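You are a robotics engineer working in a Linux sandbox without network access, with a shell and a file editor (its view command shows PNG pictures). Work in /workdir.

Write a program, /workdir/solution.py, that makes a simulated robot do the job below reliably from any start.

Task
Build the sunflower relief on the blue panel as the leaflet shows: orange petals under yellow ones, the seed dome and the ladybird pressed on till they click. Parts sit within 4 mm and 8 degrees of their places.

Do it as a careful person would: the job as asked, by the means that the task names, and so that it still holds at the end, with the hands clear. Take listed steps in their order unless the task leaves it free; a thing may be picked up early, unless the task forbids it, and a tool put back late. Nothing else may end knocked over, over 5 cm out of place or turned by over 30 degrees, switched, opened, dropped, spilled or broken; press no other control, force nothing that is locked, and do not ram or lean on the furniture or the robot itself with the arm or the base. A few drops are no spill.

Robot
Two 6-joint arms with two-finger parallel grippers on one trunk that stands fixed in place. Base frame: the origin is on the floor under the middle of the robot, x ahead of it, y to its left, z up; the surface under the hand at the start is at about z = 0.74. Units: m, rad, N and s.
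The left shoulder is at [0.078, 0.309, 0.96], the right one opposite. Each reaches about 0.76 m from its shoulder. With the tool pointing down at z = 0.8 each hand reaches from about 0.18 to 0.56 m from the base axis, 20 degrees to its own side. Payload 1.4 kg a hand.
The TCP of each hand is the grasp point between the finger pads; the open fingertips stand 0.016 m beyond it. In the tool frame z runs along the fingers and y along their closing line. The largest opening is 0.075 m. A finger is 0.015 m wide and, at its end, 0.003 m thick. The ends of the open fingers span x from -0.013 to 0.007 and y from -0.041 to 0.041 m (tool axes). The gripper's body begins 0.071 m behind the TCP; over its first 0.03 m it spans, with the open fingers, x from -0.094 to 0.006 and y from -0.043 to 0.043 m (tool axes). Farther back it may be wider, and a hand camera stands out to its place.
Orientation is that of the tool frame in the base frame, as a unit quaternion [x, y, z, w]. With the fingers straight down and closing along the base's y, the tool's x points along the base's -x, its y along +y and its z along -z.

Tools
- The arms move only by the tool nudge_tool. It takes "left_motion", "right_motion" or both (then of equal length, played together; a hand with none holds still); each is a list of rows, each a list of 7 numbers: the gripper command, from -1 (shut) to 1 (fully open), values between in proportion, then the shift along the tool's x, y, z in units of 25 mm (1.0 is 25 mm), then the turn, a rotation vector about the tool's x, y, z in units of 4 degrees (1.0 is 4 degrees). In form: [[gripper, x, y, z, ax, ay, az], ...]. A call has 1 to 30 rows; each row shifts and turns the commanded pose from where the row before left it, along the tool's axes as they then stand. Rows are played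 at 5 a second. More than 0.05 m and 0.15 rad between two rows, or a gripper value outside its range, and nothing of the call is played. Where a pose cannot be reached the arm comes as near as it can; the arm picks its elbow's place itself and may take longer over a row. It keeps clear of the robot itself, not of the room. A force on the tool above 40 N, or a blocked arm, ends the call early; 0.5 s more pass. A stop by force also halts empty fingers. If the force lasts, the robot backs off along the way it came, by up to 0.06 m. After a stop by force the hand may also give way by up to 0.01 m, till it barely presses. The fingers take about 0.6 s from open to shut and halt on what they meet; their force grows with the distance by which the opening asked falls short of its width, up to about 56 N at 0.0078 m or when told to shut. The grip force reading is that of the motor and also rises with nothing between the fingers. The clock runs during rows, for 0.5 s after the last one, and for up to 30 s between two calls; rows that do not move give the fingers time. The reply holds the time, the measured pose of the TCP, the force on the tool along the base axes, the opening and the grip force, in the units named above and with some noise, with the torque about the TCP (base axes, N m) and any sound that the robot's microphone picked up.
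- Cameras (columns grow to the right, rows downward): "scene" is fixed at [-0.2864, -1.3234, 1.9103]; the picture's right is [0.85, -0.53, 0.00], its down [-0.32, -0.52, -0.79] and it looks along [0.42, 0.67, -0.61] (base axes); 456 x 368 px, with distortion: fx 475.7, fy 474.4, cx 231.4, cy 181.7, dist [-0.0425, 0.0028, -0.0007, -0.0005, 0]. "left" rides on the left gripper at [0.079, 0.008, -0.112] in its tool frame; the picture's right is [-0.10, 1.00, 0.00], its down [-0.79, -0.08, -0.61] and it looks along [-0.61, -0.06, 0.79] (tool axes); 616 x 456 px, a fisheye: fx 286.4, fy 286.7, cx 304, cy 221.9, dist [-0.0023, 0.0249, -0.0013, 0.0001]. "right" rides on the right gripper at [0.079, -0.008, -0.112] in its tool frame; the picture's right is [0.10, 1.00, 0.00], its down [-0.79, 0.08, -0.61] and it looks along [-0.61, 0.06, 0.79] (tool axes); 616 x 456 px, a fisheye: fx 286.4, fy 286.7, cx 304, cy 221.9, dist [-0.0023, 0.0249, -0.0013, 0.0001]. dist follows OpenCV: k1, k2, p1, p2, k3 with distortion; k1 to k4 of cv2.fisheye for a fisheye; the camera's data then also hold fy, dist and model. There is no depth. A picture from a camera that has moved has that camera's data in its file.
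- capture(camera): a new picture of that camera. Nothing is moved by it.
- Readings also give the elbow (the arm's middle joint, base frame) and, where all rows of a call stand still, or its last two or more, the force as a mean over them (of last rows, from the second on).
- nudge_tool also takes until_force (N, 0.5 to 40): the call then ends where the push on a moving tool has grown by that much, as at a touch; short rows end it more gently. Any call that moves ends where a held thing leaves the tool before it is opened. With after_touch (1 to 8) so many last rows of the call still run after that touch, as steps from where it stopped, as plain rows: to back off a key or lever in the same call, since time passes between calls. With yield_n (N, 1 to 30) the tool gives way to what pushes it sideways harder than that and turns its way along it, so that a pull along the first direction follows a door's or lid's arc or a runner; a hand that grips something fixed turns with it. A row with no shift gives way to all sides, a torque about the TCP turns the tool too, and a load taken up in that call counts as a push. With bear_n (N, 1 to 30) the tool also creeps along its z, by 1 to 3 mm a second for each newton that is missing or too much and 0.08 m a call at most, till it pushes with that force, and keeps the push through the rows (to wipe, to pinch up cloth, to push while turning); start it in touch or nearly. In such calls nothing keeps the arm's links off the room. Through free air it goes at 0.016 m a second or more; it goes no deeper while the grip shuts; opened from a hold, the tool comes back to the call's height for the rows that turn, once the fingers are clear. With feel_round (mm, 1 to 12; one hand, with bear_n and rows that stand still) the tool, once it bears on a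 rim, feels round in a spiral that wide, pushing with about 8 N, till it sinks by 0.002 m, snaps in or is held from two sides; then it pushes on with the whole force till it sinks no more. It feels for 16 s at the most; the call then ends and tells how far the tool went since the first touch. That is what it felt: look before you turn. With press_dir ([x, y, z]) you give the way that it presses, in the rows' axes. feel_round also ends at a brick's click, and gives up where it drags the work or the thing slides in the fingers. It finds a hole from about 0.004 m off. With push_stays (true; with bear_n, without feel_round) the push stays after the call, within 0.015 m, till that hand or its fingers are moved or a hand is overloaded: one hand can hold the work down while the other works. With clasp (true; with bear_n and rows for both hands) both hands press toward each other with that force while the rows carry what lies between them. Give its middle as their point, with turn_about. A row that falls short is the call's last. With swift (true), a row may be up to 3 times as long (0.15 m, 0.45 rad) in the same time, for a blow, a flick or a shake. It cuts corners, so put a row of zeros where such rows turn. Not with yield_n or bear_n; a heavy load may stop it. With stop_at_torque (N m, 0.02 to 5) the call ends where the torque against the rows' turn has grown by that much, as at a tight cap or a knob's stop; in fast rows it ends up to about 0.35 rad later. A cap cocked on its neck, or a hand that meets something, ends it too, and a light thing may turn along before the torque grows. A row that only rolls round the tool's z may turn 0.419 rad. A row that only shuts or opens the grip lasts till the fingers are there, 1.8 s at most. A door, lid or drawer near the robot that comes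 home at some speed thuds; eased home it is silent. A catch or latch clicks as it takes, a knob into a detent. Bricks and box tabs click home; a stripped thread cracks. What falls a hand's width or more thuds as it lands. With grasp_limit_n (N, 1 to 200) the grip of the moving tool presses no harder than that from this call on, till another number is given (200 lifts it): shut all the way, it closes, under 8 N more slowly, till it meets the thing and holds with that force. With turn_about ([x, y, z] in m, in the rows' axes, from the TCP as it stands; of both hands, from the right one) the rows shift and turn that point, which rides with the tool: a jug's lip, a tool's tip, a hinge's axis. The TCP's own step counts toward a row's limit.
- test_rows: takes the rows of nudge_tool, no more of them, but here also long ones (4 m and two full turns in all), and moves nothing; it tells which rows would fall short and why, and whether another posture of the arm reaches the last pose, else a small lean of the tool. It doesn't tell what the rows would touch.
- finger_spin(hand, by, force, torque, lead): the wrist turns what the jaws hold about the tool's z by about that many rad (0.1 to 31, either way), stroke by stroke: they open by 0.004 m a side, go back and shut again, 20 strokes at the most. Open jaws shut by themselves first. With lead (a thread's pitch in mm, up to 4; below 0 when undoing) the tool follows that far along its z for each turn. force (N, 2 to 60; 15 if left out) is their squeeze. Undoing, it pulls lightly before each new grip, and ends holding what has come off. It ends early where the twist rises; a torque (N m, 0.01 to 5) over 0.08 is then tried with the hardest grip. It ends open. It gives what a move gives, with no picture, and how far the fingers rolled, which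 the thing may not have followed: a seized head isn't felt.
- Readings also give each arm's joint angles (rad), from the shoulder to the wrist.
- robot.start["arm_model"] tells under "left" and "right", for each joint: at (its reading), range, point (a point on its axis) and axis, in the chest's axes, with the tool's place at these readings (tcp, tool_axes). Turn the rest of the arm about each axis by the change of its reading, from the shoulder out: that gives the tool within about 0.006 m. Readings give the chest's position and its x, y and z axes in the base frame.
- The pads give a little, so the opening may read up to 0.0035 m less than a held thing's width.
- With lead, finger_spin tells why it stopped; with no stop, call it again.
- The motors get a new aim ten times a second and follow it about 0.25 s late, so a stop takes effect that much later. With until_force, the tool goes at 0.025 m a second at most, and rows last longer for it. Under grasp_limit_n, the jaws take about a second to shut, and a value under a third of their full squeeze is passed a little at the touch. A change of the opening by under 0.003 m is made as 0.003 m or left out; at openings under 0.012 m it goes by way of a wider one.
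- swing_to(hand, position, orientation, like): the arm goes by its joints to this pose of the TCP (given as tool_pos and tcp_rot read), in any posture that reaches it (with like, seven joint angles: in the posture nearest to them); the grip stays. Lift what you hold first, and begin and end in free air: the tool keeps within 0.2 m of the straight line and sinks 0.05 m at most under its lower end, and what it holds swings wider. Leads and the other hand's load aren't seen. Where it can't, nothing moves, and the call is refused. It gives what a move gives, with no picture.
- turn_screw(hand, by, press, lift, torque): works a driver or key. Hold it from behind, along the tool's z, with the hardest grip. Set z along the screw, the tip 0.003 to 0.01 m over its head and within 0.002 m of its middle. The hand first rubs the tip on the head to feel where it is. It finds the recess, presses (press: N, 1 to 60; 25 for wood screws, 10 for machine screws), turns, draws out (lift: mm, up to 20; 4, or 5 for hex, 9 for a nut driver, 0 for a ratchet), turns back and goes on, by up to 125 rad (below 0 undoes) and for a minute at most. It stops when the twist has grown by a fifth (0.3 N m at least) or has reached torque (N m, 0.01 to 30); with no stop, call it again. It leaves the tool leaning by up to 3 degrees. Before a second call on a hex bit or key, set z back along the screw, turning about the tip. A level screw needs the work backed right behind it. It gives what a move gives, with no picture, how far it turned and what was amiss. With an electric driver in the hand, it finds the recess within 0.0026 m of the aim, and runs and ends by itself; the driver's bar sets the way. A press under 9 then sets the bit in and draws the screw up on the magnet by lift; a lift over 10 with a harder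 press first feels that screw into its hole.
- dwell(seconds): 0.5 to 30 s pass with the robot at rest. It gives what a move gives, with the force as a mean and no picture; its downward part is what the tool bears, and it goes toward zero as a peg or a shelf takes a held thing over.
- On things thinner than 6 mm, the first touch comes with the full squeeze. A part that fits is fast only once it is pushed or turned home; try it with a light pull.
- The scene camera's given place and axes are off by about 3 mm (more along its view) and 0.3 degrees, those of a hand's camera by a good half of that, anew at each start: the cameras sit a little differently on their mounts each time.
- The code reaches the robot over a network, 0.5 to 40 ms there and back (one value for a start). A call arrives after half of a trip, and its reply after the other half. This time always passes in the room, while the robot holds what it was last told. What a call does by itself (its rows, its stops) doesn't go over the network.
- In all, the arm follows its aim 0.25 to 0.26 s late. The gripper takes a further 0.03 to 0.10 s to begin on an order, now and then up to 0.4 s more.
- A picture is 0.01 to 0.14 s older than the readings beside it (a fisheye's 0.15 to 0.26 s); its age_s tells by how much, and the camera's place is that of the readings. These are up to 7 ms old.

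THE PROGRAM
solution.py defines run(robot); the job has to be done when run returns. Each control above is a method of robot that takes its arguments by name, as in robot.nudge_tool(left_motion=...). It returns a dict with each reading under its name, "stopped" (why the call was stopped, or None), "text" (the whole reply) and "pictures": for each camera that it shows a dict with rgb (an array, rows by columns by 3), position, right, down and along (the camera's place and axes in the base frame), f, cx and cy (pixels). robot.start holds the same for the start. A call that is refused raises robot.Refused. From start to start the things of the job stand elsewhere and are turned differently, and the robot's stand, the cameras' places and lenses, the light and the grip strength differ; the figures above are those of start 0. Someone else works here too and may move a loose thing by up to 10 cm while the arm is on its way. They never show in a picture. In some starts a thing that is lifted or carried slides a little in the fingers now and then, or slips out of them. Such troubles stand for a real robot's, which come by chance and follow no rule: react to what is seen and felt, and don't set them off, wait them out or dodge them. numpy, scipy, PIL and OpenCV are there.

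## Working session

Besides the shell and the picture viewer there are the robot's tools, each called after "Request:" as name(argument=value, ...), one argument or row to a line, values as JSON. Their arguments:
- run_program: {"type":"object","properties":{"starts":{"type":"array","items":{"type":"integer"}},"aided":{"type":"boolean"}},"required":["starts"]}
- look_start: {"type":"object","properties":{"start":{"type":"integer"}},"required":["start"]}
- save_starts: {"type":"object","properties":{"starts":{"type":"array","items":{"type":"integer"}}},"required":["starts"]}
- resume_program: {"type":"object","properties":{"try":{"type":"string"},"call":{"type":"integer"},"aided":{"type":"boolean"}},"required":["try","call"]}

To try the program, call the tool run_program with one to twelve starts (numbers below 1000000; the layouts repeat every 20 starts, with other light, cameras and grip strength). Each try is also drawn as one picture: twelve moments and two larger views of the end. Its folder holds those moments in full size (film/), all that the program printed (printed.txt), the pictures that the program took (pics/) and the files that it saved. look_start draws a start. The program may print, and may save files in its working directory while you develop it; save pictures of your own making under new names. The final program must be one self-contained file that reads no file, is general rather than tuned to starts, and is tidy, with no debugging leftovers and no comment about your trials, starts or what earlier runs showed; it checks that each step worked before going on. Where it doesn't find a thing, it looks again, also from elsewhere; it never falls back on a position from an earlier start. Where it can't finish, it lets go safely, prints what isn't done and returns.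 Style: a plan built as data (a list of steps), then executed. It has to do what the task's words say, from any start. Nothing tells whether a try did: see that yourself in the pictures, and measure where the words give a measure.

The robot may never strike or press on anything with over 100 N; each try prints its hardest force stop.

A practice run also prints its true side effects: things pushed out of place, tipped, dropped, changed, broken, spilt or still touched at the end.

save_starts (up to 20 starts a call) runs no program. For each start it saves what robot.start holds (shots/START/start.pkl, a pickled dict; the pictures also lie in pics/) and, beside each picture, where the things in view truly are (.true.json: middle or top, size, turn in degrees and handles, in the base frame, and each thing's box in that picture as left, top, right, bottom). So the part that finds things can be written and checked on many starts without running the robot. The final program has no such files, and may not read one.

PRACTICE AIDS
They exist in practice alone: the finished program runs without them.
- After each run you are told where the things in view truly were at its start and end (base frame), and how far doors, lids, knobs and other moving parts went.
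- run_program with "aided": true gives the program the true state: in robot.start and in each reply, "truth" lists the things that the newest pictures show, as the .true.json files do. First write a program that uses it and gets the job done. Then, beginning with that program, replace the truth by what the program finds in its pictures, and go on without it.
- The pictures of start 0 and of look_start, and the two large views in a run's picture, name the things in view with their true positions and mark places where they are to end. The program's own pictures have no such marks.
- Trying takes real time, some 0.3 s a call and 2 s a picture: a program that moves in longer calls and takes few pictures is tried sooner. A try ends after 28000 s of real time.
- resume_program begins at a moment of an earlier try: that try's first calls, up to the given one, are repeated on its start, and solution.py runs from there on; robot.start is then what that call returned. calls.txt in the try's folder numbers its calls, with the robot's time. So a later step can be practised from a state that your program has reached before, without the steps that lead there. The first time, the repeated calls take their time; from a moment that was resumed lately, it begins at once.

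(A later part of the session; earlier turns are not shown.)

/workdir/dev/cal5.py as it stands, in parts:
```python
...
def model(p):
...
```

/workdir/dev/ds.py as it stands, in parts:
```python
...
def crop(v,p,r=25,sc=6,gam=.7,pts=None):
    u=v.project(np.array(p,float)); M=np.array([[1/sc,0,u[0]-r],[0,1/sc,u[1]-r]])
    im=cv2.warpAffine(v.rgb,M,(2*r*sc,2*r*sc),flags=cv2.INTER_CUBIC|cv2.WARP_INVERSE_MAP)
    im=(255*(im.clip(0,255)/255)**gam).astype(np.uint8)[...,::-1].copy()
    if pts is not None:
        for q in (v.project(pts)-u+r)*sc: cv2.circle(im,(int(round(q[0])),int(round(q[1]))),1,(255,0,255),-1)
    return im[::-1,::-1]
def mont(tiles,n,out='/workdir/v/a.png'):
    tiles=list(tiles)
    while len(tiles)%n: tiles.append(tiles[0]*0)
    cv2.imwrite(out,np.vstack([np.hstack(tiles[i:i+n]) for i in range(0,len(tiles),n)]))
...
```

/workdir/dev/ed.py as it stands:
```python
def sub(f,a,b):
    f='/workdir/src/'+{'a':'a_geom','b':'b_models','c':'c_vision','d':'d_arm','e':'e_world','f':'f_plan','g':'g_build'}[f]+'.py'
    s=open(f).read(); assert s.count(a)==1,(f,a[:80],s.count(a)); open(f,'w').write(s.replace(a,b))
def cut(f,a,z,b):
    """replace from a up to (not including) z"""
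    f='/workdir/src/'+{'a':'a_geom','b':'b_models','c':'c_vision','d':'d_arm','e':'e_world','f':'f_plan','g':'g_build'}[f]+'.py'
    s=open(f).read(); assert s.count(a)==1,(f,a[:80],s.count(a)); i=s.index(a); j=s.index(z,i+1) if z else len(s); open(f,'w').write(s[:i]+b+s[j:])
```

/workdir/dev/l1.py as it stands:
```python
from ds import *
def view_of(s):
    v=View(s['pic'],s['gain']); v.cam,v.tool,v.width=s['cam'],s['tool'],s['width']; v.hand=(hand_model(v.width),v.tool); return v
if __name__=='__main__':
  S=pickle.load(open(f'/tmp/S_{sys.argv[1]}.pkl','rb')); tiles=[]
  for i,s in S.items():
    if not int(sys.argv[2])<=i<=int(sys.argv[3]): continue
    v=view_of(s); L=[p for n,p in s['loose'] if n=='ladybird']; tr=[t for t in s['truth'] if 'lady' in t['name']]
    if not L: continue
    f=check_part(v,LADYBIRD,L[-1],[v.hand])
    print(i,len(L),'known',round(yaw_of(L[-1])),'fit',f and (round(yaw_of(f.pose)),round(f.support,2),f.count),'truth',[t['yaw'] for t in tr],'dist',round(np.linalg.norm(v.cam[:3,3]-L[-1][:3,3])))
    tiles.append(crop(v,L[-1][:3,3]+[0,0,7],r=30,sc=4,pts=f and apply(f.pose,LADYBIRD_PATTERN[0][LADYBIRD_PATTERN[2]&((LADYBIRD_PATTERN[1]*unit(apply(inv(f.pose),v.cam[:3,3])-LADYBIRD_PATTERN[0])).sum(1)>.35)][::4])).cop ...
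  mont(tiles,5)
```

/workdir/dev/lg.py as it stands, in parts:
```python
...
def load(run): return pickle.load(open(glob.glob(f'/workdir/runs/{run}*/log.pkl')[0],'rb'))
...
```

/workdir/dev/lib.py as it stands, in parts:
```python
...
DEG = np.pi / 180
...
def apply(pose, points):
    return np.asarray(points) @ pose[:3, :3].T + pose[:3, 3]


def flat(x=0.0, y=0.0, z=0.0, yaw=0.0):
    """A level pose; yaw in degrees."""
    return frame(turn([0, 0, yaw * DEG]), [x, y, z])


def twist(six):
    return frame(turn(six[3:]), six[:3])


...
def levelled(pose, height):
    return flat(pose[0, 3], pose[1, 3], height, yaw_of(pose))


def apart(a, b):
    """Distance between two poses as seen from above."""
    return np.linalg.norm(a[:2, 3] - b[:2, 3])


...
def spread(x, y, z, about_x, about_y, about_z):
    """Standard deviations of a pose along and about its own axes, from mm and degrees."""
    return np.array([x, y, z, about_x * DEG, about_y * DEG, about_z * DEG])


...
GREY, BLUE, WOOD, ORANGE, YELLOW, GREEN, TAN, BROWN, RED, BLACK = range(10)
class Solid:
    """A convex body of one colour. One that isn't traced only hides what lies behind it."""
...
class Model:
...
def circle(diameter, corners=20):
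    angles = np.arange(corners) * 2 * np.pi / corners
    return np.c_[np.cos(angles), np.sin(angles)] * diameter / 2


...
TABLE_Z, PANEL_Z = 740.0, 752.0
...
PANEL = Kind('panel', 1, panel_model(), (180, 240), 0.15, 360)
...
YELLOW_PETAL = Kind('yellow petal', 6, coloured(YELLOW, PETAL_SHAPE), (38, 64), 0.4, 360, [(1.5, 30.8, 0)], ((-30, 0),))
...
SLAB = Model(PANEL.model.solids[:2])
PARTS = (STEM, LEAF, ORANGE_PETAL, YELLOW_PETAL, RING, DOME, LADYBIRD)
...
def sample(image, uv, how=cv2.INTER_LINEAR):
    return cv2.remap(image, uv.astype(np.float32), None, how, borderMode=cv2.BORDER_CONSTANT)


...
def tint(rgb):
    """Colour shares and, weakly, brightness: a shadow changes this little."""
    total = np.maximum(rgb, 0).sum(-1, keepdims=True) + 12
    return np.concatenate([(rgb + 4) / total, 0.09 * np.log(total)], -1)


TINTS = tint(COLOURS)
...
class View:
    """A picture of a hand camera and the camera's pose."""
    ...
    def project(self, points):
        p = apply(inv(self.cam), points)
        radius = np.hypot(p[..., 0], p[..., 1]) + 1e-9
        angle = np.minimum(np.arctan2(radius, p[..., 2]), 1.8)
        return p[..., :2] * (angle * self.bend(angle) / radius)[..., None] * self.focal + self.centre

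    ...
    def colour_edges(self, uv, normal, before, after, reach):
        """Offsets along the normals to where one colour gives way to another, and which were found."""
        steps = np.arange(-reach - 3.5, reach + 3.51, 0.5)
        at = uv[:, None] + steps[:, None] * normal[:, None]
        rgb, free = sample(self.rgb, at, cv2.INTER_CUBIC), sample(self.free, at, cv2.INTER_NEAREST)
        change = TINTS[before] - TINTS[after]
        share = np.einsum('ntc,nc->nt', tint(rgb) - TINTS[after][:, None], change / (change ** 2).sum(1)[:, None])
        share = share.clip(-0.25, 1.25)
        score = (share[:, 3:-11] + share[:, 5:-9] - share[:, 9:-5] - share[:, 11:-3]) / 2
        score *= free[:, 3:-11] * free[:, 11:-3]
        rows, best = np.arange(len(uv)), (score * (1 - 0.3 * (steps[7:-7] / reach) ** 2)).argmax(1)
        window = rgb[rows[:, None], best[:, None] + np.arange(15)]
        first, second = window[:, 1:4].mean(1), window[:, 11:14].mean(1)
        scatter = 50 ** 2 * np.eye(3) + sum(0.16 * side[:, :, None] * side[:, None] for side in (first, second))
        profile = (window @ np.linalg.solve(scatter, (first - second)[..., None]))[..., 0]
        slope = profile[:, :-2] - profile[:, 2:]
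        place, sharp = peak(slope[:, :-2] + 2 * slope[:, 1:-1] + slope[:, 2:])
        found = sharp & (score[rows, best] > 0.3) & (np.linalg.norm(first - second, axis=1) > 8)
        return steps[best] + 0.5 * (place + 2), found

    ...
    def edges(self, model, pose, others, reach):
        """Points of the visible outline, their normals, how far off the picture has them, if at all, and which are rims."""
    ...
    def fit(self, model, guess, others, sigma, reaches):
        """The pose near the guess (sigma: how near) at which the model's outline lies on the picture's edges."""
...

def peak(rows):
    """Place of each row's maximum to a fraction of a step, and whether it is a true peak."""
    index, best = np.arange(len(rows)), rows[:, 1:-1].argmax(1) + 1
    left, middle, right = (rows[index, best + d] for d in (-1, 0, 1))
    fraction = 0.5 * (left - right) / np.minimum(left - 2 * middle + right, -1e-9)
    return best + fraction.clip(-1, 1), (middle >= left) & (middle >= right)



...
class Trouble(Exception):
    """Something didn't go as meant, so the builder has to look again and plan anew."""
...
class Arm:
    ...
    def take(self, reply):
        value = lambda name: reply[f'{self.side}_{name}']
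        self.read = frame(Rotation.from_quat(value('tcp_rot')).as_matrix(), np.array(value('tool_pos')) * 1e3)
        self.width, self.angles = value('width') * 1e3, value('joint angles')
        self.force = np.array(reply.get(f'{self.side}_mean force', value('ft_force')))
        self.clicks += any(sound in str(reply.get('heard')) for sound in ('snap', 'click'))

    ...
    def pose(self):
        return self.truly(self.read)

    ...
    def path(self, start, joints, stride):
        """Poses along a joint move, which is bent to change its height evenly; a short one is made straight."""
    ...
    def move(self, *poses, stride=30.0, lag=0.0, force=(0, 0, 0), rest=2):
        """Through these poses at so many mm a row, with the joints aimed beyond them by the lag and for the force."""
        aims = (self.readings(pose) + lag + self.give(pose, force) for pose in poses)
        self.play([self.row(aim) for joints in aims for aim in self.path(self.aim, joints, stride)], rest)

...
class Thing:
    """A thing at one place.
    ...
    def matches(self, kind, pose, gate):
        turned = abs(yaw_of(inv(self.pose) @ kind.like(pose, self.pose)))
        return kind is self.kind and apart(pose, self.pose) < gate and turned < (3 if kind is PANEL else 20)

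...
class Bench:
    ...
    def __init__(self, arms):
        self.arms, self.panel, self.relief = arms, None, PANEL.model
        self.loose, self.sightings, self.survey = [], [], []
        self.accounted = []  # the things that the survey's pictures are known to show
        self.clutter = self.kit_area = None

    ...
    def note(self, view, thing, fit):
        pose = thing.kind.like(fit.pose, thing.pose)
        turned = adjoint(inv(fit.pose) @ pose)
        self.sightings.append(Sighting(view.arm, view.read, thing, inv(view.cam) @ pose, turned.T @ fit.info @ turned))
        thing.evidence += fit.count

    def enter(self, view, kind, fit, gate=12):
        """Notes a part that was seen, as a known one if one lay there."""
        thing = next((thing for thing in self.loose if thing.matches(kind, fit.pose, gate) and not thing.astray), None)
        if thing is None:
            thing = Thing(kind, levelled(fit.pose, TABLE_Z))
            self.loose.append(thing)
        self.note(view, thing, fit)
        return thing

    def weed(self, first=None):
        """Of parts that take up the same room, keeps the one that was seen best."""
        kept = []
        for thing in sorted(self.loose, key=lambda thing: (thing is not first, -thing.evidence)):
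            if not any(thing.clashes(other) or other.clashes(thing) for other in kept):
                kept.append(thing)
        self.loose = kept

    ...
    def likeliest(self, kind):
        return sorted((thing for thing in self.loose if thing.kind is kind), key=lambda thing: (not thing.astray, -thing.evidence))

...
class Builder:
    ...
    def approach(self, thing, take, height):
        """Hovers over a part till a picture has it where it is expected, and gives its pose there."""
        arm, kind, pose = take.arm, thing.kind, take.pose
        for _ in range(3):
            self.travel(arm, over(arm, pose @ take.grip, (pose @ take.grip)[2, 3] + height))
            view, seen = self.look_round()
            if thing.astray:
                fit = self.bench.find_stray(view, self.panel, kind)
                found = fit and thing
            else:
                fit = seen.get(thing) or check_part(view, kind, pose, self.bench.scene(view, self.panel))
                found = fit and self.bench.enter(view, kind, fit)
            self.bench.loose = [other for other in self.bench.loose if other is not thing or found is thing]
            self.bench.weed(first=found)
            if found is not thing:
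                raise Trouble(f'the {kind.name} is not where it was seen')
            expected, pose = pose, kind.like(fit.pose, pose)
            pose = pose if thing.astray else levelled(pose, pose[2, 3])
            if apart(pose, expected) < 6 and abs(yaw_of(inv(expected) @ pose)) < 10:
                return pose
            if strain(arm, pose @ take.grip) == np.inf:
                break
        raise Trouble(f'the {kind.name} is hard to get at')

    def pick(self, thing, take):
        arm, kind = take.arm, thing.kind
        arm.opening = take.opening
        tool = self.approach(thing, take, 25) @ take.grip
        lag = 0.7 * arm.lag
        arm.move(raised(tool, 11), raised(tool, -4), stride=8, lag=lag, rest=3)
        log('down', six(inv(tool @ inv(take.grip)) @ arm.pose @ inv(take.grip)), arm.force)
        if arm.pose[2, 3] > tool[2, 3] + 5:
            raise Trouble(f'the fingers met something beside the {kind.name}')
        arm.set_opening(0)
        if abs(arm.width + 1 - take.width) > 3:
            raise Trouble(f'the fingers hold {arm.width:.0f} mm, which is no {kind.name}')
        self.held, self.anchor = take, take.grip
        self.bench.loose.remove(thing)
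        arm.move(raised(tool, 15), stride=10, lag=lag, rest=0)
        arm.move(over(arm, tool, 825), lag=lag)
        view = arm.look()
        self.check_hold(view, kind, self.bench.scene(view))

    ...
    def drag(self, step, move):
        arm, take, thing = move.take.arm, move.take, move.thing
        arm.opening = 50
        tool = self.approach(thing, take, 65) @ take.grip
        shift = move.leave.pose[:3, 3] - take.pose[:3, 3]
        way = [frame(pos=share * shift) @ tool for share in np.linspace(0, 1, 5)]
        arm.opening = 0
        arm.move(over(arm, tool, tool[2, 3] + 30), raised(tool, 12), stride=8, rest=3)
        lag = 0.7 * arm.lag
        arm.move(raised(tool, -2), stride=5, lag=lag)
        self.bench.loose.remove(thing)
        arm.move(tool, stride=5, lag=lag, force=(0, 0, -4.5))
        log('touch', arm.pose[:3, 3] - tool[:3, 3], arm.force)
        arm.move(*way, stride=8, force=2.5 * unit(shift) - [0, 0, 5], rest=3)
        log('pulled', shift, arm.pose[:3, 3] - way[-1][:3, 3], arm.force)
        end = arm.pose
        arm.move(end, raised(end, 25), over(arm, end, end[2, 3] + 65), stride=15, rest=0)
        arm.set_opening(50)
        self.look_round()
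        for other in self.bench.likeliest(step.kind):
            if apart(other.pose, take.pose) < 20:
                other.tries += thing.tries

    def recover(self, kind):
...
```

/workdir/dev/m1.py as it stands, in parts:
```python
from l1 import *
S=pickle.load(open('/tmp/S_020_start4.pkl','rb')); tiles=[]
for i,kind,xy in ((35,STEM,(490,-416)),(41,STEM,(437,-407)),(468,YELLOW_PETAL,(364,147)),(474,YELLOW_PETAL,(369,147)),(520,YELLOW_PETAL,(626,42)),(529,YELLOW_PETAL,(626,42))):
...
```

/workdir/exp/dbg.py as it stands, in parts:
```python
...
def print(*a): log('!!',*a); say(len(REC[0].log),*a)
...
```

View /workdir/v/a.png

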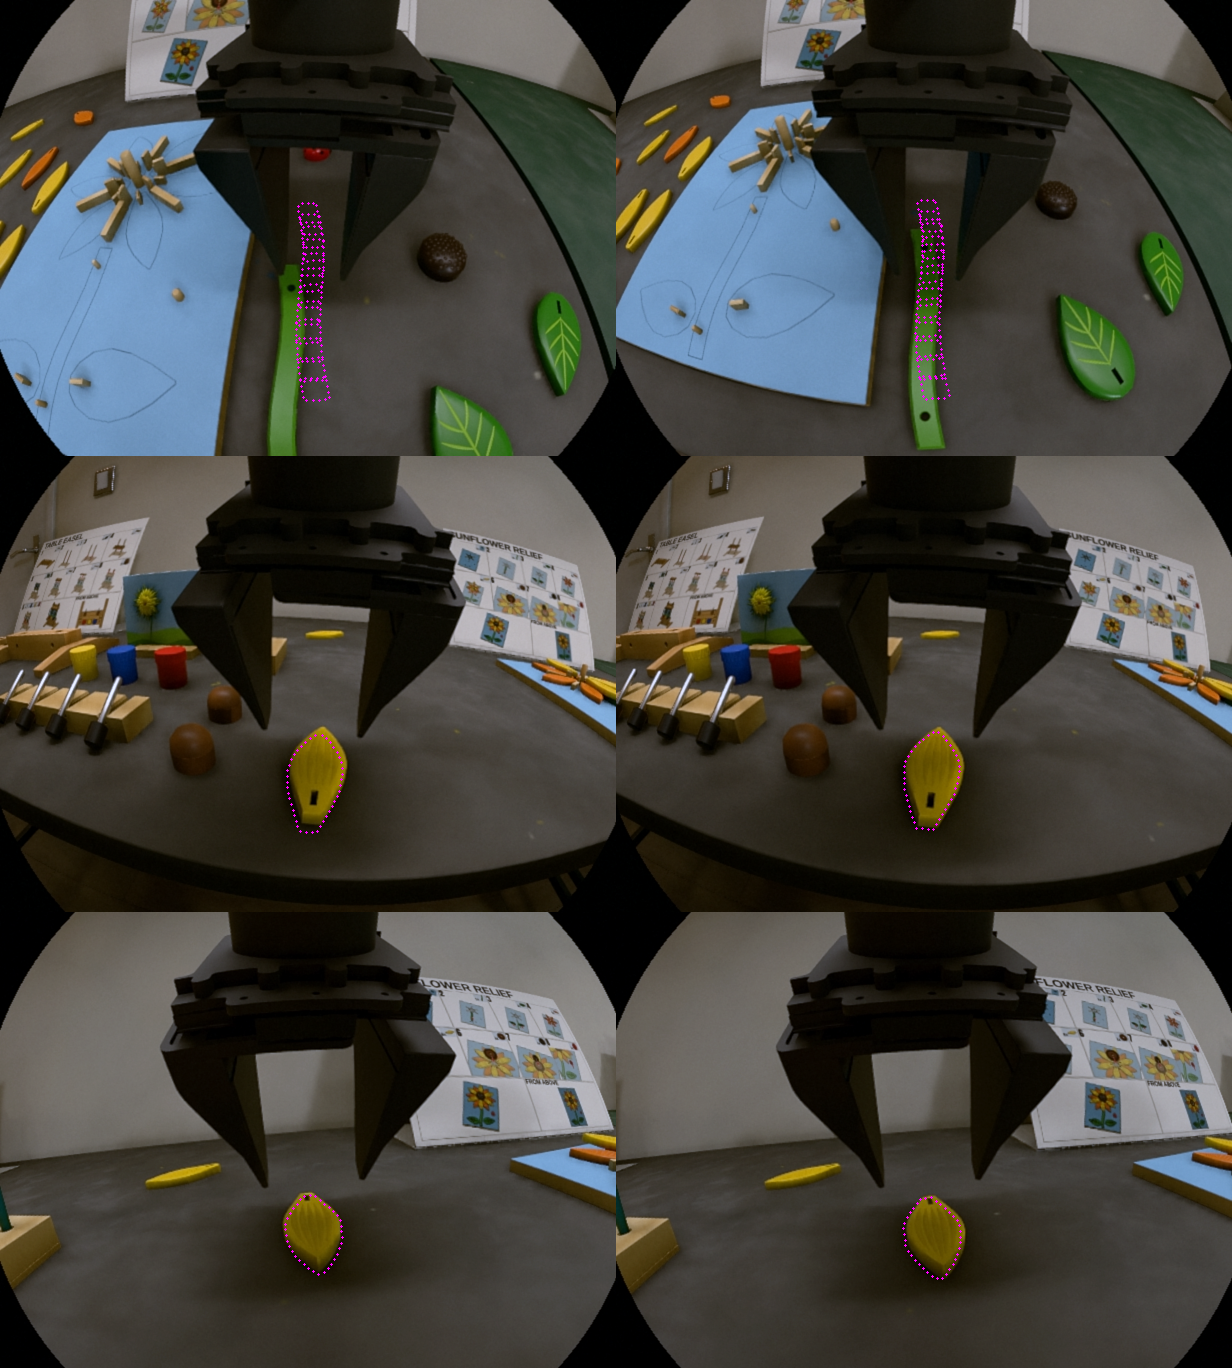

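```bash
cd /workdir/dev && cat > m2.py <<'E'
from l1 import *
def show(v,kind,pose,others,r=60,sc=5,reach=2):
    pts,normal,off,found,_=v.edges(kind.model,pose,others,reach); uv=v.project(apply(pose,pts)); u=v.project(pose[:3,3])
    im=crop(v,pose[:3,3],r=r,sc=sc,gam=.55)[::-1,::-1].copy()
    for q,n,o,f in zip(uv,normal,off,found):
        cv2.circle(im,tuple(map(int,((q-u+r)*sc).round())),1,(255,0,255) if f else (0,0,255),-1)
        if f: cv2.circle(im,tuple(map(int,((q+n*o-u+r)*sc).round())),1,(0,255,0),-1)
    return im[::-1,::-1]
if __name__=='__main__':
  S=pickle.load(open('/tmp/S_020_start4.pkl','rb')); tiles=[]
  for i,kind,xy in ((468,YELLOW_PETAL,(364,147)),(474,YELLOW_PETAL,(369,147)),(520,YELLOW_PETAL,(626,42)),(529,YELLOW_PETAL,(626,42))):
    s=S[i]; v=view_of(s); L=[p for n,p in s['loose'] if n==kind.name]; p=min(L,key=lambda p:np.hypot(*(p[:2,3]-xy)))
    f=v.fit(kind.model,p,[v.hand],spread(6, 6, 3, 0.7, 0.7, 15),(7,4,2,2)); tiles.append(show(v,kind,f.pose,[v.hand]))
    print(s['gain'])
  mont(tiles,2)
E
python m2.py
```

```text
[0.99 1.01 1.19]
[0.99 1.01 1.19]
[0.87 0.93 1.12]
[0.87 0.93 1.12]
```

View /workdir/v/a.png

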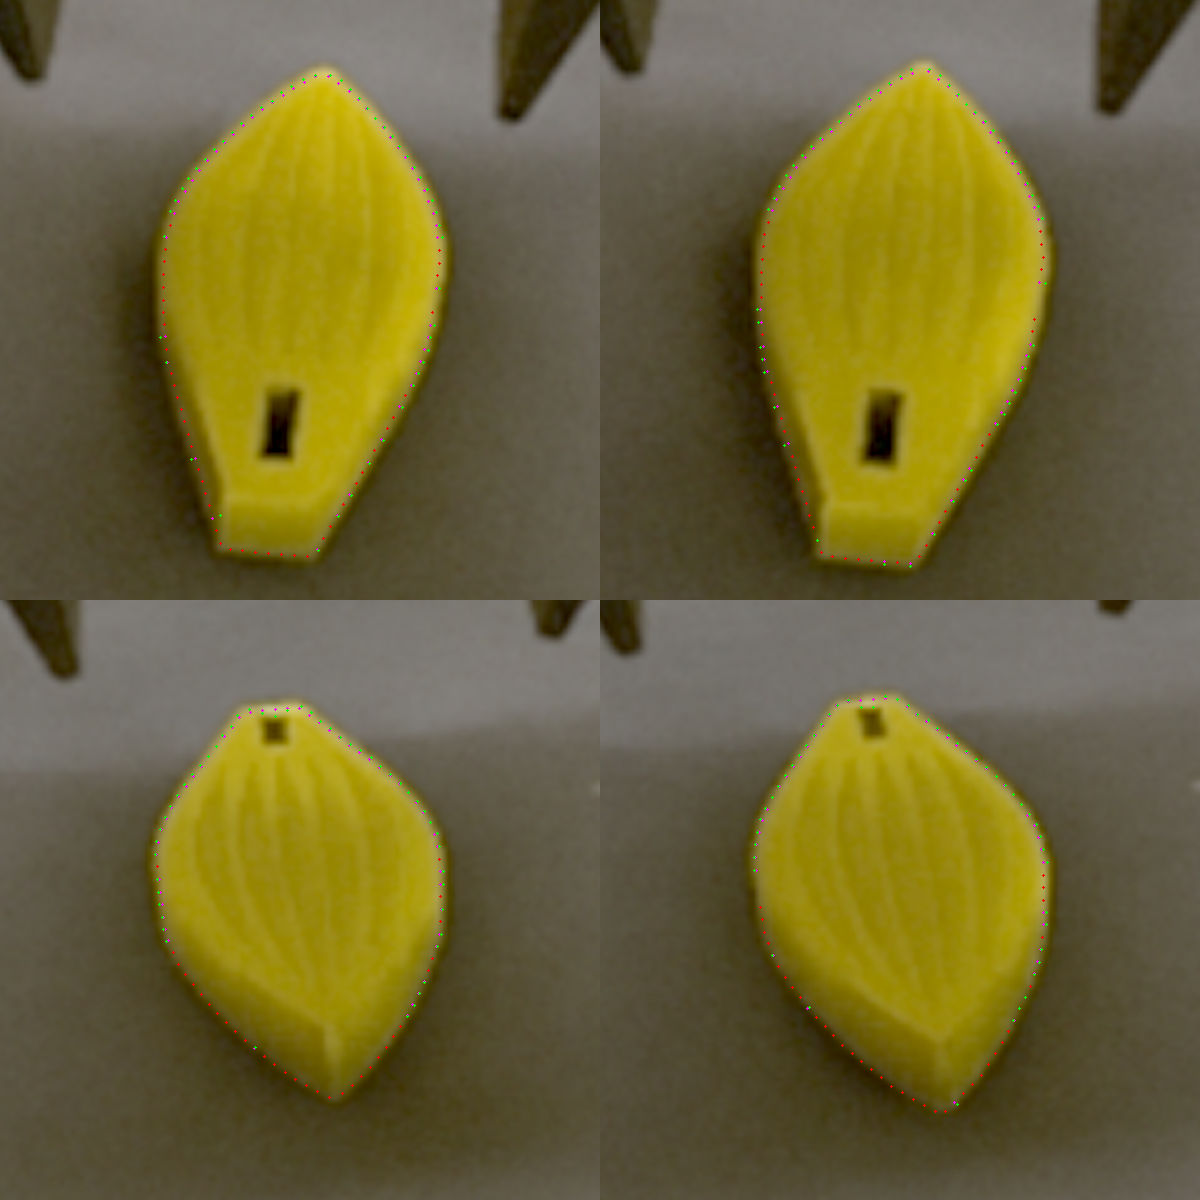

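```bash
cd /workdir/dev && cat > m3.py <<'E'
from l1 import *
import lib
S=pickle.load(open('/tmp/S_020_start4.pkl','rb'))
s=S[520]; v=view_of(s); kind=YELLOW_PETAL; p=min([p for n,p in s['loose'] if n==kind.name],key=lambda p:np.hypot(*(p[:2,3]-(626,42))))
f=v.fit(kind.model,p,[v.hand],spread(6, 6, 3, 0.7, 0.7, 15),(7,4,2,2))
pts,normal,off,found,_=v.edges(kind.model,f.pose,[v.hand],2); uv=v.project(apply(f.pose,pts))
np.set_printoptions(precision=2)
for j in np.flatnonzero(~found)[::9]:
    at=uv[j]+np.arange(-5,5.1,1)[:,None]*normal[j]; rgb=sample(v.rgb,at[None],cv2.INTER_CUBIC)[0]; ch=TINTS[YELLOW]-TINTS[GREY]
    print(rgb.round().astype(int).T); print((tint(rgb)-TINTS[GREY])@ch/(ch@ch))
E
python m3.py; ls /tmp/S_*; cat sv.py
```

```text
[[55 54 51 47 42 35 25 23 23 24 26]
 [46 45 42 39 34 28 18 17 18 19 20]
 [ 1  3  3  4  4  5  0  2  5  5  6]]
[0.99 0.9  0.89 0.85 0.79 0.71 0.82 0.66 0.53 0.55 0.53]
[[62 57 53 48 42 32 22 20 20 21 23]
 [49 44 40 37 33 23 14 14 14 15 18]
 [ 0  0  0  1  3  0  0  1  1  1  4]]
[1.02 1.02 1.01 0.94 0.82 0.9  0.81 0.73 0.68 0.72 0.58]
[[125 127 129 129 124 102  61  32  31  33  33]
 [106 107 109 110 107  87  49  23  24  28  28]
 [  3   3   4  10  20  21   8  -1   7  12  12]]
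[1.07 1.08 1.07 0.99 0.85 0.75 0.81 0.94 0.56 0.39 0.4 ]
[[69 63 60 56 52 38 22 20 19 19 20]
 [58 52 49 47 42 31 17 14 14 15 15]
 [ 1  0  0  2  6  2  0  0  2  3  2]]
[1.02 1.03 1.01 0.95 0.8  0.86 0.82 0.76 0.63 0.58 0.63]
/tmp/S_019_start1.pkl
/tmp/S_019_start2.pkl
/tmp/S_019_start3.pkl
/tmp/S_019_start5.pkl
/tmp/S_019_start6.pkl
/tmp/S_019_start7.pkl
/tmp/S_020_start4.pkl
# caches studied surveys
from m8 import *
import os
def bench(name):
    f=f'/tmp/B_{name}.pkl'
    if not os.path.exists(f):
        p=path(int(name)) if name.isdigit() else glob.glob(f'../runs/{name}/log.pkl')[0]
        robot,arms,B,views=surveyed(p); B.study(views)
        for a in arms: a.robot=None
        class P(pickle.Pickler):
            def persistent_id(s,o): return o.name if isinstance(o,Kind) else 'relief' if o is PANEL.model else None
        P(open(f,'wb')).dump(B)
    class U(pickle.Unpickler):
        def persistent_load(s,n): return PANEL.model if n=='relief' else K[n]
    B=U(open(f,"rb")).load()
    for t in B.loose: t.astray=False
    return B
def mapimg(B):
    h=Terrain(B).heights; im=cv2.applyColorMap((np.sqrt((h-740).clip(0,250)/250)*255).astype(np.uint8),cv2.COLORMAP_JET)
    return np.transpose(im,(1,0,2))[::-1,::-1][70:430,130:730].copy()
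if __name__=='__main__':
    for n in sys.argv[1:]: bench(n)
```

```bash
cd /workdir/dev && cat > bm.py <<'E'
# benchmark of edge finding on logged views
from l1 import *
import lib,glob,os
K={k.name:k for k in PARTS}
TN={'flower stem':'stem','green leaf':'leaf'}
def items():
    out=[]
    for f in sorted(glob.glob('/tmp/S_0*.pkl')):
        S=pickle.load(open(f,'rb')); keys=[i for i in S if S[i]['bpanel'] is not None]
        near=[];held=[]
        for i in keys:
            s=S[i]
            if s['grip'] is not None: held.append(i)
            else:
                d=[(np.linalg.norm(p[:3,3]-s['tool'][:3,3]),n,p) for n,p in s['loose']]
                if d and min(d,key=lambda e:e[0])[0]<70: near.append((i,*min(d,key=lambda e:e[0])[1:]))
        for i,n,p in near[:45]: out.append(('near',f[7:-4],i,S[i],n,p))
        for i in held[::8]: out.append(('held',f[7:-4],i,S[i],None,None))
    return out
if not os.path.exists('/tmp/BM.pkl'): pickle.dump(items(),open('/tmp/BM.pkl','wb'))
I=pickle.load(open('/tmp/BM.pkl','rb'))
def relief(s): return Model([Solid(*a) for a in s['relief']],PANEL.model.lines)
def bench(tag):
    R={}
    for what,run,i,s,n,p in I:
        v=view_of(s)
        if what=='near':
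            k=K[n]; o=[v.hand,(SLAB,s['bpanel'])]
            f=v.fit(k.model,p,o,spread(6,6,3,.7,.7,15),(7,4,2,2))
            if f.support<.4: continue
            g=[v.fit(k.model,f.pose@twist([x,y,0,0,0,a*DEG]),o,spread(6,6,3,.7,.7,15),(7,4,2,2)) for x,y,a in((4,2,4),(-4,-2,-4))]
            w=v.fit(k.model,f.pose@flat(yaw=180),o,spread(6,6,3,.7,.7,15),(7,4,2,2)).support if k.symmetry==360 else 0
            R.setdefault(n,[]).append((f.support,w,max(apart(h.pose,f.pose) for h in g),f.pose[2,3]-740))
        elif s['panel'] is not None and i%3==0:
            f=v.fit(relief(s),s['bpanel'],[v.hand],spread(5,5,4,1,1,1),(12,7,4,2,2)); R.setdefault('panel',[]).append((f.support,0,0,f.pose[2,3]-752))
    print(tag)
    for n,r in R.items():
        r=np.array(r); print('  %-13s n %3d support p5/p50 %.2f %.2f  <.65: %2d  flipped p50/p95 %.2f %.2f  repeat p50/p90 %.2f %.2f  z %.1f+-%.1f'%(n,len(r),*np.percentile(r[:,0],[5,50]),(r[:,0]<.65).sum(),*np.percentile(r[:,1],[50,95]),*np.percentile(r[:,2],[50,90]),r[:,3].mean(),r[:,3].std()))
def variant(wt,lo):
    def colour_edges(self, uv, normal, before, after, reach):
        steps = np.arange(-reach - 3.5, reach + 3.51, 0.5)
        at = uv[:, None] + steps[:, None] * normal[:, None]
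        rgb, free = sample(self.rgb, at, cv2.INTER_CUBIC), sample(self.free, at, cv2.INTER_NEAREST)
        change, tints = TINTS[before] - TINTS[after], tint(rgb)
        share = np.einsum('ntc,nc->nt', tints - TINTS[after][:, None], change / (change ** 2).sum(1)[:, None])
        sides = lambda a: ((a[:, 3:-11] + a[:, 5:-9]) / 2, (a[:, 9:-5] + a[:, 11:-3]) / 2)
        (a, b), (c, d) = sides(share.clip(-0.25, 1.25)), sides(tints[..., 3])
        fall = change[:, 3:]
        shade = ((c - d) / fall.clip(-1,1) if 0 else (c - d) * np.sign(fall) / 0.07).clip(0, 1) * (abs(fall) > lo) * np.where(fall > 0, a, 1 - b).clip(0, 1)
        score = np.maximum(a - b, wt * shade + 0.5*(a-b)*(wt>0))
        score *= free[:, 3:-11] * free[:, 11:-3]
        rows, best = np.arange(len(uv)), (score * (1 - 0.3 * (steps[7:-7] / reach) ** 2)).argmax(1)
        window = rgb[rows[:, None], best[:, None] + np.arange(15)]
        first, second = window[:, 1:4].mean(1), window[:, 11:14].mean(1)
        scatter = 50 ** 2 * np.eye(3) + sum(0.16 * side[:, :, None] * side[:, None] for side in (first, second))
        profile = (window @ np.linalg.solve(scatter, (first - second)[..., None]))[..., 0]
        slope = profile[:, :-2] - profile[:, 2:]
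        place, sharp = peak(slope[:, :-2] + 2 * slope[:, 1:-1] + slope[:, 2:])
        found = sharp & (score[rows, best] > 0.3) & (np.linalg.norm(first - second, axis=1) > 8)
        return steps[best] + 0.5 * (place + 2), found
    View.colour_edges=colour_edges
if __name__=='__main__':
    print(len(I),TINTS[:,3])
    for a in sys.argv[1:]:
        variant(*eval(a)); bench(a)
E
export OMP_NUM_THREADS=1 OPENBLAS_NUM_THREADS=1; time python -c "import bm"; (python bm.py 0,0 0.4,0.04 > /tmp/o1 &  python bm.py 0.5,0.04 0.4,0.015 > /tmp/o2; wait); cat /tmp/o1 /tmp/o2
```

```text
377 [0.48 0.57 0.54 0.54 0.55 0.5  0.5  0.42 0.5  0.39]
0,0
  stem          n   8 support p5/p50 0.64 0.94  <.65:  1  flipped p50/p95 0.00 0.00  repeat p50/p90 0.14 3.43  z -2.5+-2.3
  leaf          n  14 support p5/p50 0.88 0.97  <.65:  0  flipped p50/p95 0.15 0.19  repeat p50/p90 0.15 0.34  z -0.0+-1.1
  orange petal  n  93 support p5/p50 0.77 0.94  <.65:  2  flipped p50/p95 0.65 0.71  repeat p50/p90 0.43 1.23  z 1.5+-1.7
  yellow petal  n  95 support p5/p50 0.55 0.87  <.65: 24  flipped p50/p95 0.62 0.71  repeat p50/p90 0.42 1.64  z 1.2+-1.3
  seed ring     n   8 support p5/p50 0.78 0.91  <.65:  0  flipped p50/p95 0.00 0.00  repeat p50/p90 0.20 0.40  z -0.0+-1.5
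  seed dome     n   7 support p5/p50 0.68 0.75  <.65:  0  flipped p50/p95 0.00 0.00  repeat p50/p90 0.49 2.53  z -1.7+-0.7
  ladybird      n  13 support p5/p50 0.46 0.81  <.65:  2  flipped p50/p95 0.66 0.79  repeat p50/p90 0.48 0.69  z 0.2+-0.7
  panel         n  38 support p5/p50 0.73 0.85  <.65:  1  flipped p50/p95 0.00 0.00  repeat p50/p90 0.00 0.00  z 0.1+-1.2
0.4,0.04
  stem          n   8 support p5/p50 0.64 0.94  <.65:  1  flipped p50/p95 0.00 0.00  repeat p50/p90 0.14 3.43  z -2.5+-2.3
  leaf          n  14 support p5/p50 0.88 0.97  <.65:  0  flipped p50/p95 0.15 0.19  repeat p50/p90 0.15 0.34  z -0.0+-1.1
  orange petal  n  95 support p5/p50 0.86 0.96  <.65:  0  flipped p50/p95 0.69 0.73  repeat p50/p90 0.52 1.28  z 1.6+-1.8
  yellow petal  n  95 support p5/p50 0.84 0.95  <.65:  0  flipped p50/p95 0.69 0.73  repeat p50/p90 0.48 1.54  z 1.2+-1.3
  seed ring     n   8 support p5/p50 0.78 0.91  <.65:  0  flipped p50/p95 0.00 0.00  repeat p50/p90 0.20 0.40  z -0.0+-1.5
  seed dome     n   7 support p5/p50 0.68 0.75  <.65:  0  flipped p50/p95 0.00 0.00  repeat p50/p90 0.49 2.53  z -1.7+-0.7
  ladybird      n  13 support p5/p50 0.46 0.82  <.65:  2  flipped p50/p95 0.64 0.83  repeat p50/p90 0.47 0.69  z 0.3+-0.7
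  panel         n  38 support p5/p50 0.73 0.84  <.65:  1  flipped p50/p95 0.00 0.00  repeat p50/p90 0.00 0.00  z 0.1+-1.2
377 [0.48 0.57 0.54 0.54 0.55 0.5  0.5  0.42 0.5  0.39]
0.5,0.04
  stem          n   8 support p5/p50 0.64 0.94  <.65:  1  flipped p50/p95 0.00 0.00  repeat p50/p90 0.14 3.43  z -2.5+-2.3
  leaf          n  14 support p5/p50 0.88 0.97  <.65:  0  flipped p50/p95 0.15 0.19  repeat p50/p90 0.15 0.34  z -0.0+-1.1
  orange petal  n  95 support p5/p50 0.87 0.96  <.65:  0  flipped p50/p95 0.69 0.73  repeat p50/p90 0.49 1.28  z 1.6+-1.9
  yellow petal  n  96 support p5/p50 0.84 0.95  <.65:  0  flipped p50/p95 0.69 0.73  repeat p50/p90 0.44 1.53  z 1.2+-1.3
  seed ring     n   8 support p5/p50 0.78 0.91  <.65:  0  flipped p50/p95 0.00 0.00  repeat p50/p90 0.20 0.40  z -0.0+-1.5
  seed dome     n   7 support p5/p50 0.68 0.74  <.65:  0  flipped p50/p95 0.00 0.00  repeat p50/p90 0.49 2.59  z -1.7+-0.7
  ladybird      n  13 support p5/p50 0.46 0.82  <.65:  2  flipped p50/p95 0.66 0.85  repeat p50/p90 0.47 0.70  z 0.3+-0.7
  panel         n  38 support p5/p50 0.73 0.84  <.65:  1  flipped p50/p95 0.00 0.00  repeat p50/p90 0.00 0.00  z 0.1+-1.2
0.4,0.015
  stem          n   8 support p5/p50 0.65 0.94  <.65:  1  flipped p50/p95 0.00 0.00  repeat p50/p90 0.15 3.58  z -2.5+-2.3
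  leaf          n  14 support p5/p50 0.88 0.97  <.65:  0  flipped p50/p95 0.15 0.19  repeat p50/p90 0.15 0.34  z -0.1+-1.1
  orange petal  n  95 support p5/p50 0.86 0.96  <.65:  0  flipped p50/p95 0.69 0.73  repeat p50/p90 0.52 1.28  z 1.6+-1.8
  yellow petal  n  95 support p5/p50 0.84 0.95  <.65:  0  flipped p50/p95 0.69 0.73  repeat p50/p90 0.48 1.54  z 1.2+-1.3
  seed ring     n   8 support p5/p50 0.79 0.94  <.65:  0  flipped p50/p95 0.00 0.00  repeat p50/p90 0.23 0.37  z -0.0+-1.5
  seed dome     n   7 support p5/p50 0.68 0.75  <.65:  0  flipped p50/p95 0.00 0.00  repeat p50/p90 0.49 2.53  z -1.7+-0.7
  ladybird      n  13 support p5/p50 0.47 0.83  <.65:  2  flipped p50/p95 0.69 0.83  repeat p50/p90 0.50 0.69  z 0.3+-0.7
  panel         n  38 support p5/p50 0.73 0.84  <.65:  1  flipped p50/p95 0.00 0.00  repeat p50/p90 0.00 0.00  z 0.1+-1.2
real	0m2.276s
user	0m0.752s
sys	0m1.466s
```

```bash
cd /workdir/dev && python - <<'E'
from ed import *
cut('c',"        change = TINTS[before] - TINTS[after]\n","        score *= free","""        change, tints = TINTS[before] - TINTS[after], tint(rgb)
        share = np.einsum('ntc,nc->nt', tints - TINTS[after][:, None], change / (change ** 2).sum(1)[:, None])
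        ahead, behind = flanks(share.clip(-0.25, 1.25))
        # In deep shade the darker side takes on the hue of the lighter one, and only the brightness tells them apart.
        fall = np.subtract(*flanks(tints[..., 3])) * np.sign(change[:, 3:]) * (abs(change[:, 3:]) > 0.015)
        shade = (fall / 0.07).clip(0, 1) * np.where(change[:, 3:] > 0, ahead, 1 - behind).clip(0, 1)
        score = np.maximum(ahead - behind, 0.5 * (ahead - behind) + 0.4 * shade)
""")
sub('c','def peak(rows):','''def flanks(rows):
    """For each place along the rows, the mean just before it and the mean just after it."""
    return (rows[:, 3:-11] + rows[:, 5:-9]) / 2, (rows[:, 9:-5] + rows[:, 11:-3]) / 2


def peak(rows):''')
sub('e',"        self.loose, self.sightings, self.survey = [], [], []\n","        self.loose, self.gone, self.sightings, self.survey = [], [], [], []\n")
sub('e',"""            thing = Thing(kind, levelled(fit.pose, TABLE_Z))
            self.loose.append(thing)
        self.note(view, thing, fit)
        return thing
""","""            thing = Thing(kind, levelled(fit.pose, TABLE_Z))
            thing.tries = next((old.tries for old in self.gone if old.matches(kind, fit.pose, 20)), thing.tries)
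            self.loose.append(thing)
        self.note(view, thing, fit)
        return thing

    def strike_off(self, thing):
        \"\"\"Takes a part for gone from its place; should it turn up there again, what was tried on it still counts.\"\"\"
        self.loose = [other for other in self.loose if other is not thing]
        self.gone.insert(0, thing)
""")
sub('g',"""            self.bench.loose = [other for other in self.bench.loose if other is not thing or found is thing]
            self.bench.weed(first=found)
            if found is not thing:
                raise Trouble(f'the {kind.name} is not where it was seen')
""","""            self.bench.weed(first=found)
            if found is not thing:
                self.bench.strike_off(thing)
                raise Trouble(f'the {kind.name} is not where it was seen')
""")
sub('g',"""        self.held, self.anchor = take, take.grip
        self.bench.loose.remove(thing)
""","""        self.held, self.anchor = take, take.grip
        self.bench.strike_off(thing)
""")
sub('g',"""        self.bench.loose.remove(thing)
        arm.move(tool, stride=5""","""        self.bench.strike_off(thing)
        arm.move(tool, stride=5""")
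sub('g',"""        for other in self.bench.likeliest(step.kind):
            if apart(other.pose, take.pose) < 20:
                other.tries += thing.tries
""","")
E
grep -v -E "^[0-9]+ (panel|hand|miss|down|left|press|slid)" ../runs/020_start16/log.txt | cut -c1-150 | head -120;  grep -v -E "^[0-9]+ (panel|hand|miss|down|left|press|slid)" ../runs/020_start8/log.txt | cut -c1-150 | sed -n 12,45p
```

```text
34 == stem seat right 2 0.13 0.15 [ 384.4 -407.2] [ 233.7 -239.1]
59 == leaf seat right 0 0.29 0.06 [ 259. -583.] [ 211.  -287.8]
88 == leaf drag right -206 0.19 0.1 [ 167.  -488.2] [ 201.7 -508.2]
90 !! the right arm stopped: out of reach; looking again
94 == leaf drag right -291 1.13 0.1 [ 167.3 -488.3] [ 201.9 -508.3]
96 !! the right arm stopped: out of reach; looking again
100 == leaf drag right -206 1.79 0.1 [ 167.5 -488.5] [ 202.2 -508.5]
102 !! the right arm stopped: out of reach; looking again
106 == leaf drag right -372 2.23 0.1 [ 167.7 -488.6] [ 202.4 -508.6]
108 !! the right arm stopped: out of reach; looking again
112 == leaf drag right -352 2.53 0.1 [ 167.9 -488.2] [ 202.5 -508.2]
117 touch [-0.6 -1.8 -0.1] [ 0.4 -0.7  6.3]
118 pulled [ 34.6 -20.    0. ] [  8.9 -10.5   0.4] [-1.7  1.5  2.4]
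121 == leaf relay right 0 0.02 3.14 [ 211.3 -519.5] [304.  48.]
137 == leaf seat left 31 0.42 1.72 [304.5  49.5] [ 198.9 -188.1]
152 !! the left arm stopped: out of reach; looking again
153 !! swing_to was refused: it found no way there; nothing moved; looking again
164 == leaf seat left 31 0.32 3.02 [483.3 -16.3] [ 198.9 -188.2]
175 !! the left arm stopped: out of reach; looking again
186 == leaf seat left 31 0.27 4.32 [498.1 -17.7] [ 199.  -188.4]
199 !! the left arm stopped: out of reach; looking again
210 == leaf seat left 31 0.28 5.62 [321.7  45.4] [ 199.  -188.2]
223 !! the left arm stopped: out of reach; looking again
235 == leaf seat left 30 0.28 6.27 [334.8  31.5] [ 199.1 -188.2]
246 !! the left arm stopped: out of reach; looking again
257 == leaf seat left 29 0.18 6.88 [321.8  45.2] [ 199.  -188.3]
268 !! the left arm stopped: out of reach; looking again
279 == leaf seat left 30 0.25 7.75 [318.7  32.2] [ 198.9 -188.2]
290 !! the left arm stopped: out of reach; looking again
301 == leaf seat left 29 0.18 8.42 [323.3  31.1] [ 198.8 -188.1]
312 !! the left arm stopped: out of reach; looking again
323 == leaf seat left 31 0.38 8.12 [303.3  45.3] [ 198.7 -187.9]
336 !! the left arm stopped: out of reach; looking again
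348 == leaf seat left 28 0.13 9.3 [321.5  30. ] [ 198.7 -188. ]
359 !! the left arm stopped: out of reach; looking again
370 == leaf seat left 31 0.33 9.72 [335.9  47.2] [ 198.7 -188.1]
386 !! the left arm stopped: out of reach; looking again
397 == leaf seat left 30 0.27 10.33 [352.7  47.4] [ 198.7 -188.2]
420 feel  [[0.0006, -0.0006, -0.0009]]
436 feel  []
452 feel the arm was blocked (hand on something outside); the command [[-0.0002, 0.0004, -0.0002]]
460 == orange petal seat right 4 0.1 0.08 [493.9 -87.8] [ 414.1 -216. ]
485 == orange petal seat right 4 0.19 0.1 [307.4 111.2] [ 413.5 -268.9]
515 == orange petal seat right 13 0.16 0.31 [401.8  -0.2] [ 321.4 -267.5]
538 == orange petal seat right 5 0.35 0.35 [402.8 126.4] [ 369. -189.]
567 == orange petal relay right 1 0.1 1.58 [260.3 -71.2] [ 352. -544.]
583 == orange petal seat right 5 0.13 0.38 [ 351.3 -547.4] [ 367. -295.]
612 == orange petal relay left 18 0.18 1.66 [217.9  53.3] [304.  64.]
630 == orange petal seat right 13 0.15 0.34 [303.   63.8] [ 322.6 -214.6]
661 == yellow petal seat right 0 0.03 0.01 [362.8 -94. ] [ 420.9 -243.2]
690 == yellow petal seat right 8 0.04 0.01 [281.8 -19.2] [ 314.9 -241.1]
719 == yellow petal seat right 1 0.79 0.09 [317.5 180. ] [ 395.4 -197. ]
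749 == yellow petal relay left 19 0.2 1.28 [207.2 179.7] [272.  80.]
766 == yellow petal seat right 8 0.03 0.04 [271.5  77.6] [ 340.5 -287.8]
791 == yellow petal relay left 22 0.26 1.31 [563.   23.1] [256. -64.]
809 == yellow petal seat right 8 0.04 0.07 [256.6 -69. ] [ 342.4 -196. ]
836 == yellow petal drag left -604 0.69 0.45 [661.9  11.2] [581.9  11.2]
843 touch [ 0.2 -0.3 -1.2] [ 0.5 -0.3  4. ]
844 pulled [-80.   0.   0.] [-0.8 -1.8 -1.3] [ 4.3 -1.2  4.5]
847 == yellow petal relay left 31 0.38 1.36 [590.2   9.7] [224.  16.]
865 == yellow petal seat right 0 0.01 0.05 [223.8   6.8] [ 393.4 -289. ]
869 !! the right arm stopped: out of reach; looking again
873 == yellow petal seat right 1 0.08 0.11 [224.4   9.2] [ 393.4 -288.9]
875 !! the right arm stopped: out of reach; looking again
879 == yellow petal seat right 4 0.08 0.12 [224.7  11.4] [ 393.4 -288.9]
881 !! the right arm stopped: out of reach; looking again
885 == yellow petal seat right 2 0.14 0.18 [225.1  12.9] [ 393.3 -288.9]
887 !! the right arm stopped: out of reach; looking again
891 == yellow petal seat right 0 0.01 0.05 [225.1  12.9] [ 393.3 -288.9]
893 !! the right arm stopped: out of reach; looking again
897 == yellow petal relay left 24 0.03 1.1 [225.3  13.1] [272. -64.]
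915 == yellow petal seat right 0 0.01 0.05 [269.9 -67.2] [ 393.2 -288.9]
946 == seed ring seat right 3 0.69 0.23 [ 541.2 -338.7] [ 367.5 -242.5]
950 !! the fingers met something beside the seed ring; looking again
955 == seed ring relay right 7 0.27 1.29 [ 541.5 -338.7] [272. -64.]
972 == seed ring seat right 0 0.0 0.01 [280.6 -52.5] [ 367.3 -242.6]
999 == seed dome seat right 0 0.02 0.01 [ 233.2 -406.1] [ 367.3 -242.6]
1035 == ladybird seat right 0 0.03 0.0 [ 425.2 -553.4] [ 267.7 -315.7]
1070 !! The sunflower is built.
282 == orange petal relay right 3 0.24 1.34 [230.2  26.4] [ 336. -368.]
298 == orange petal seat right 4 0.07 0.07 [ 330.5 -367.8] [ 465.9 -107.2]
321 == orange petal relay left 18 0.15 1.61 [246.6 204.3] [240.  48.]
338 == orange petal seat right 13 0.15 0.29 [238.9  54.2] [ 371.6 -155.5]
342 !! the right arm stopped: out of reach; looking again
347 == orange petal seat right 14 0.21 0.84 [239.   55.5] [ 371.2 -155.5]
349 !! the right arm stopped: out of reach; looking again
354 == orange petal relay left 31 0.29 1.74 [643.  167.7] [368. 192.]
371 == orange petal seat left 29 0.14 0.34 [371.5 192.5] [420.7 -78.5]
396 == orange petal seat right 12 0.08 0.07 [239.4  57.9] [ 370.9 -155.9]
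400 !! the right arm stopped: out of reach; looking again
405 == orange petal seat right 12 0.08 0.07 [239.6  58.5] [ 370.9 -156. ]
407 !! the right arm stopped: out of reach; looking again
412 == orange petal seat right 15 0.28 1.71 [239.7  58.9] [ 370.8 -155.9]
414 !! the right arm stopped: out of reach; looking again
419 == orange petal seat right 14 0.21 0.84 [239.7  59. ] [ 370.6 -156. ]
421 !! the right arm stopped: out of reach; looking again
426 == orange petal seat right 13 0.15 0.29 [239.4  59. ] [ 370.4 -156.1]
428 !! the right arm stopped: out of reach; looking again
433 == orange petal relay right 8 0.01 1.43 [239.3  58.9] [ 320. -384.]
435 !! the right arm stopped: out of reach; looking again
440 == orange petal relay left 16 0.04 1.51 [239.2  58.8] [384. 112.]
458 == orange petal seat right 13 0.14 0.29 [384.4 114. ] [ 370. -156.]
489 == yellow petal seat right 0 0.04 0.02 [357.5  15.7] [ 470.2 -134.5]
512 == yellow petal seat right 12 0.24 0.09 [324.8 128.6] [ 364.5 -128.9]
541 == yellow petal seat left 28 0.09 0.29 [515.2 188.4] [393.3 -84.4]
572 == yellow petal seat right 11 0.46 0.27 [226.2 127.5] [ 441.7 -178.9]
604 == yellow petal seat right 6 0.29 0.86 [534.5  11.8] [446.5 -87.4]
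628 == yellow petal drag left -574 0.36 0.1 [439.2 272.7] [479.2 272.7]
635 touch [0.1 3.7 0.3] [ 0.1 -0.8  6. ]
636 pulled [40.  0.  0.] [ 7.5 -1.   0.5] [-3.1  0.3  4.2]
639 == yellow petal relay left 24 0.02 1.1 [486.5 272.1] [352.  32.]
655 == yellow petal seat right 8 0.01 0.03 [353.7  33.7] [ 389.  -176.2]
680 == seed ring seat right 0 0.0 0.0 [ 387.6 -314.1] [ 417.8 -131.6]
```

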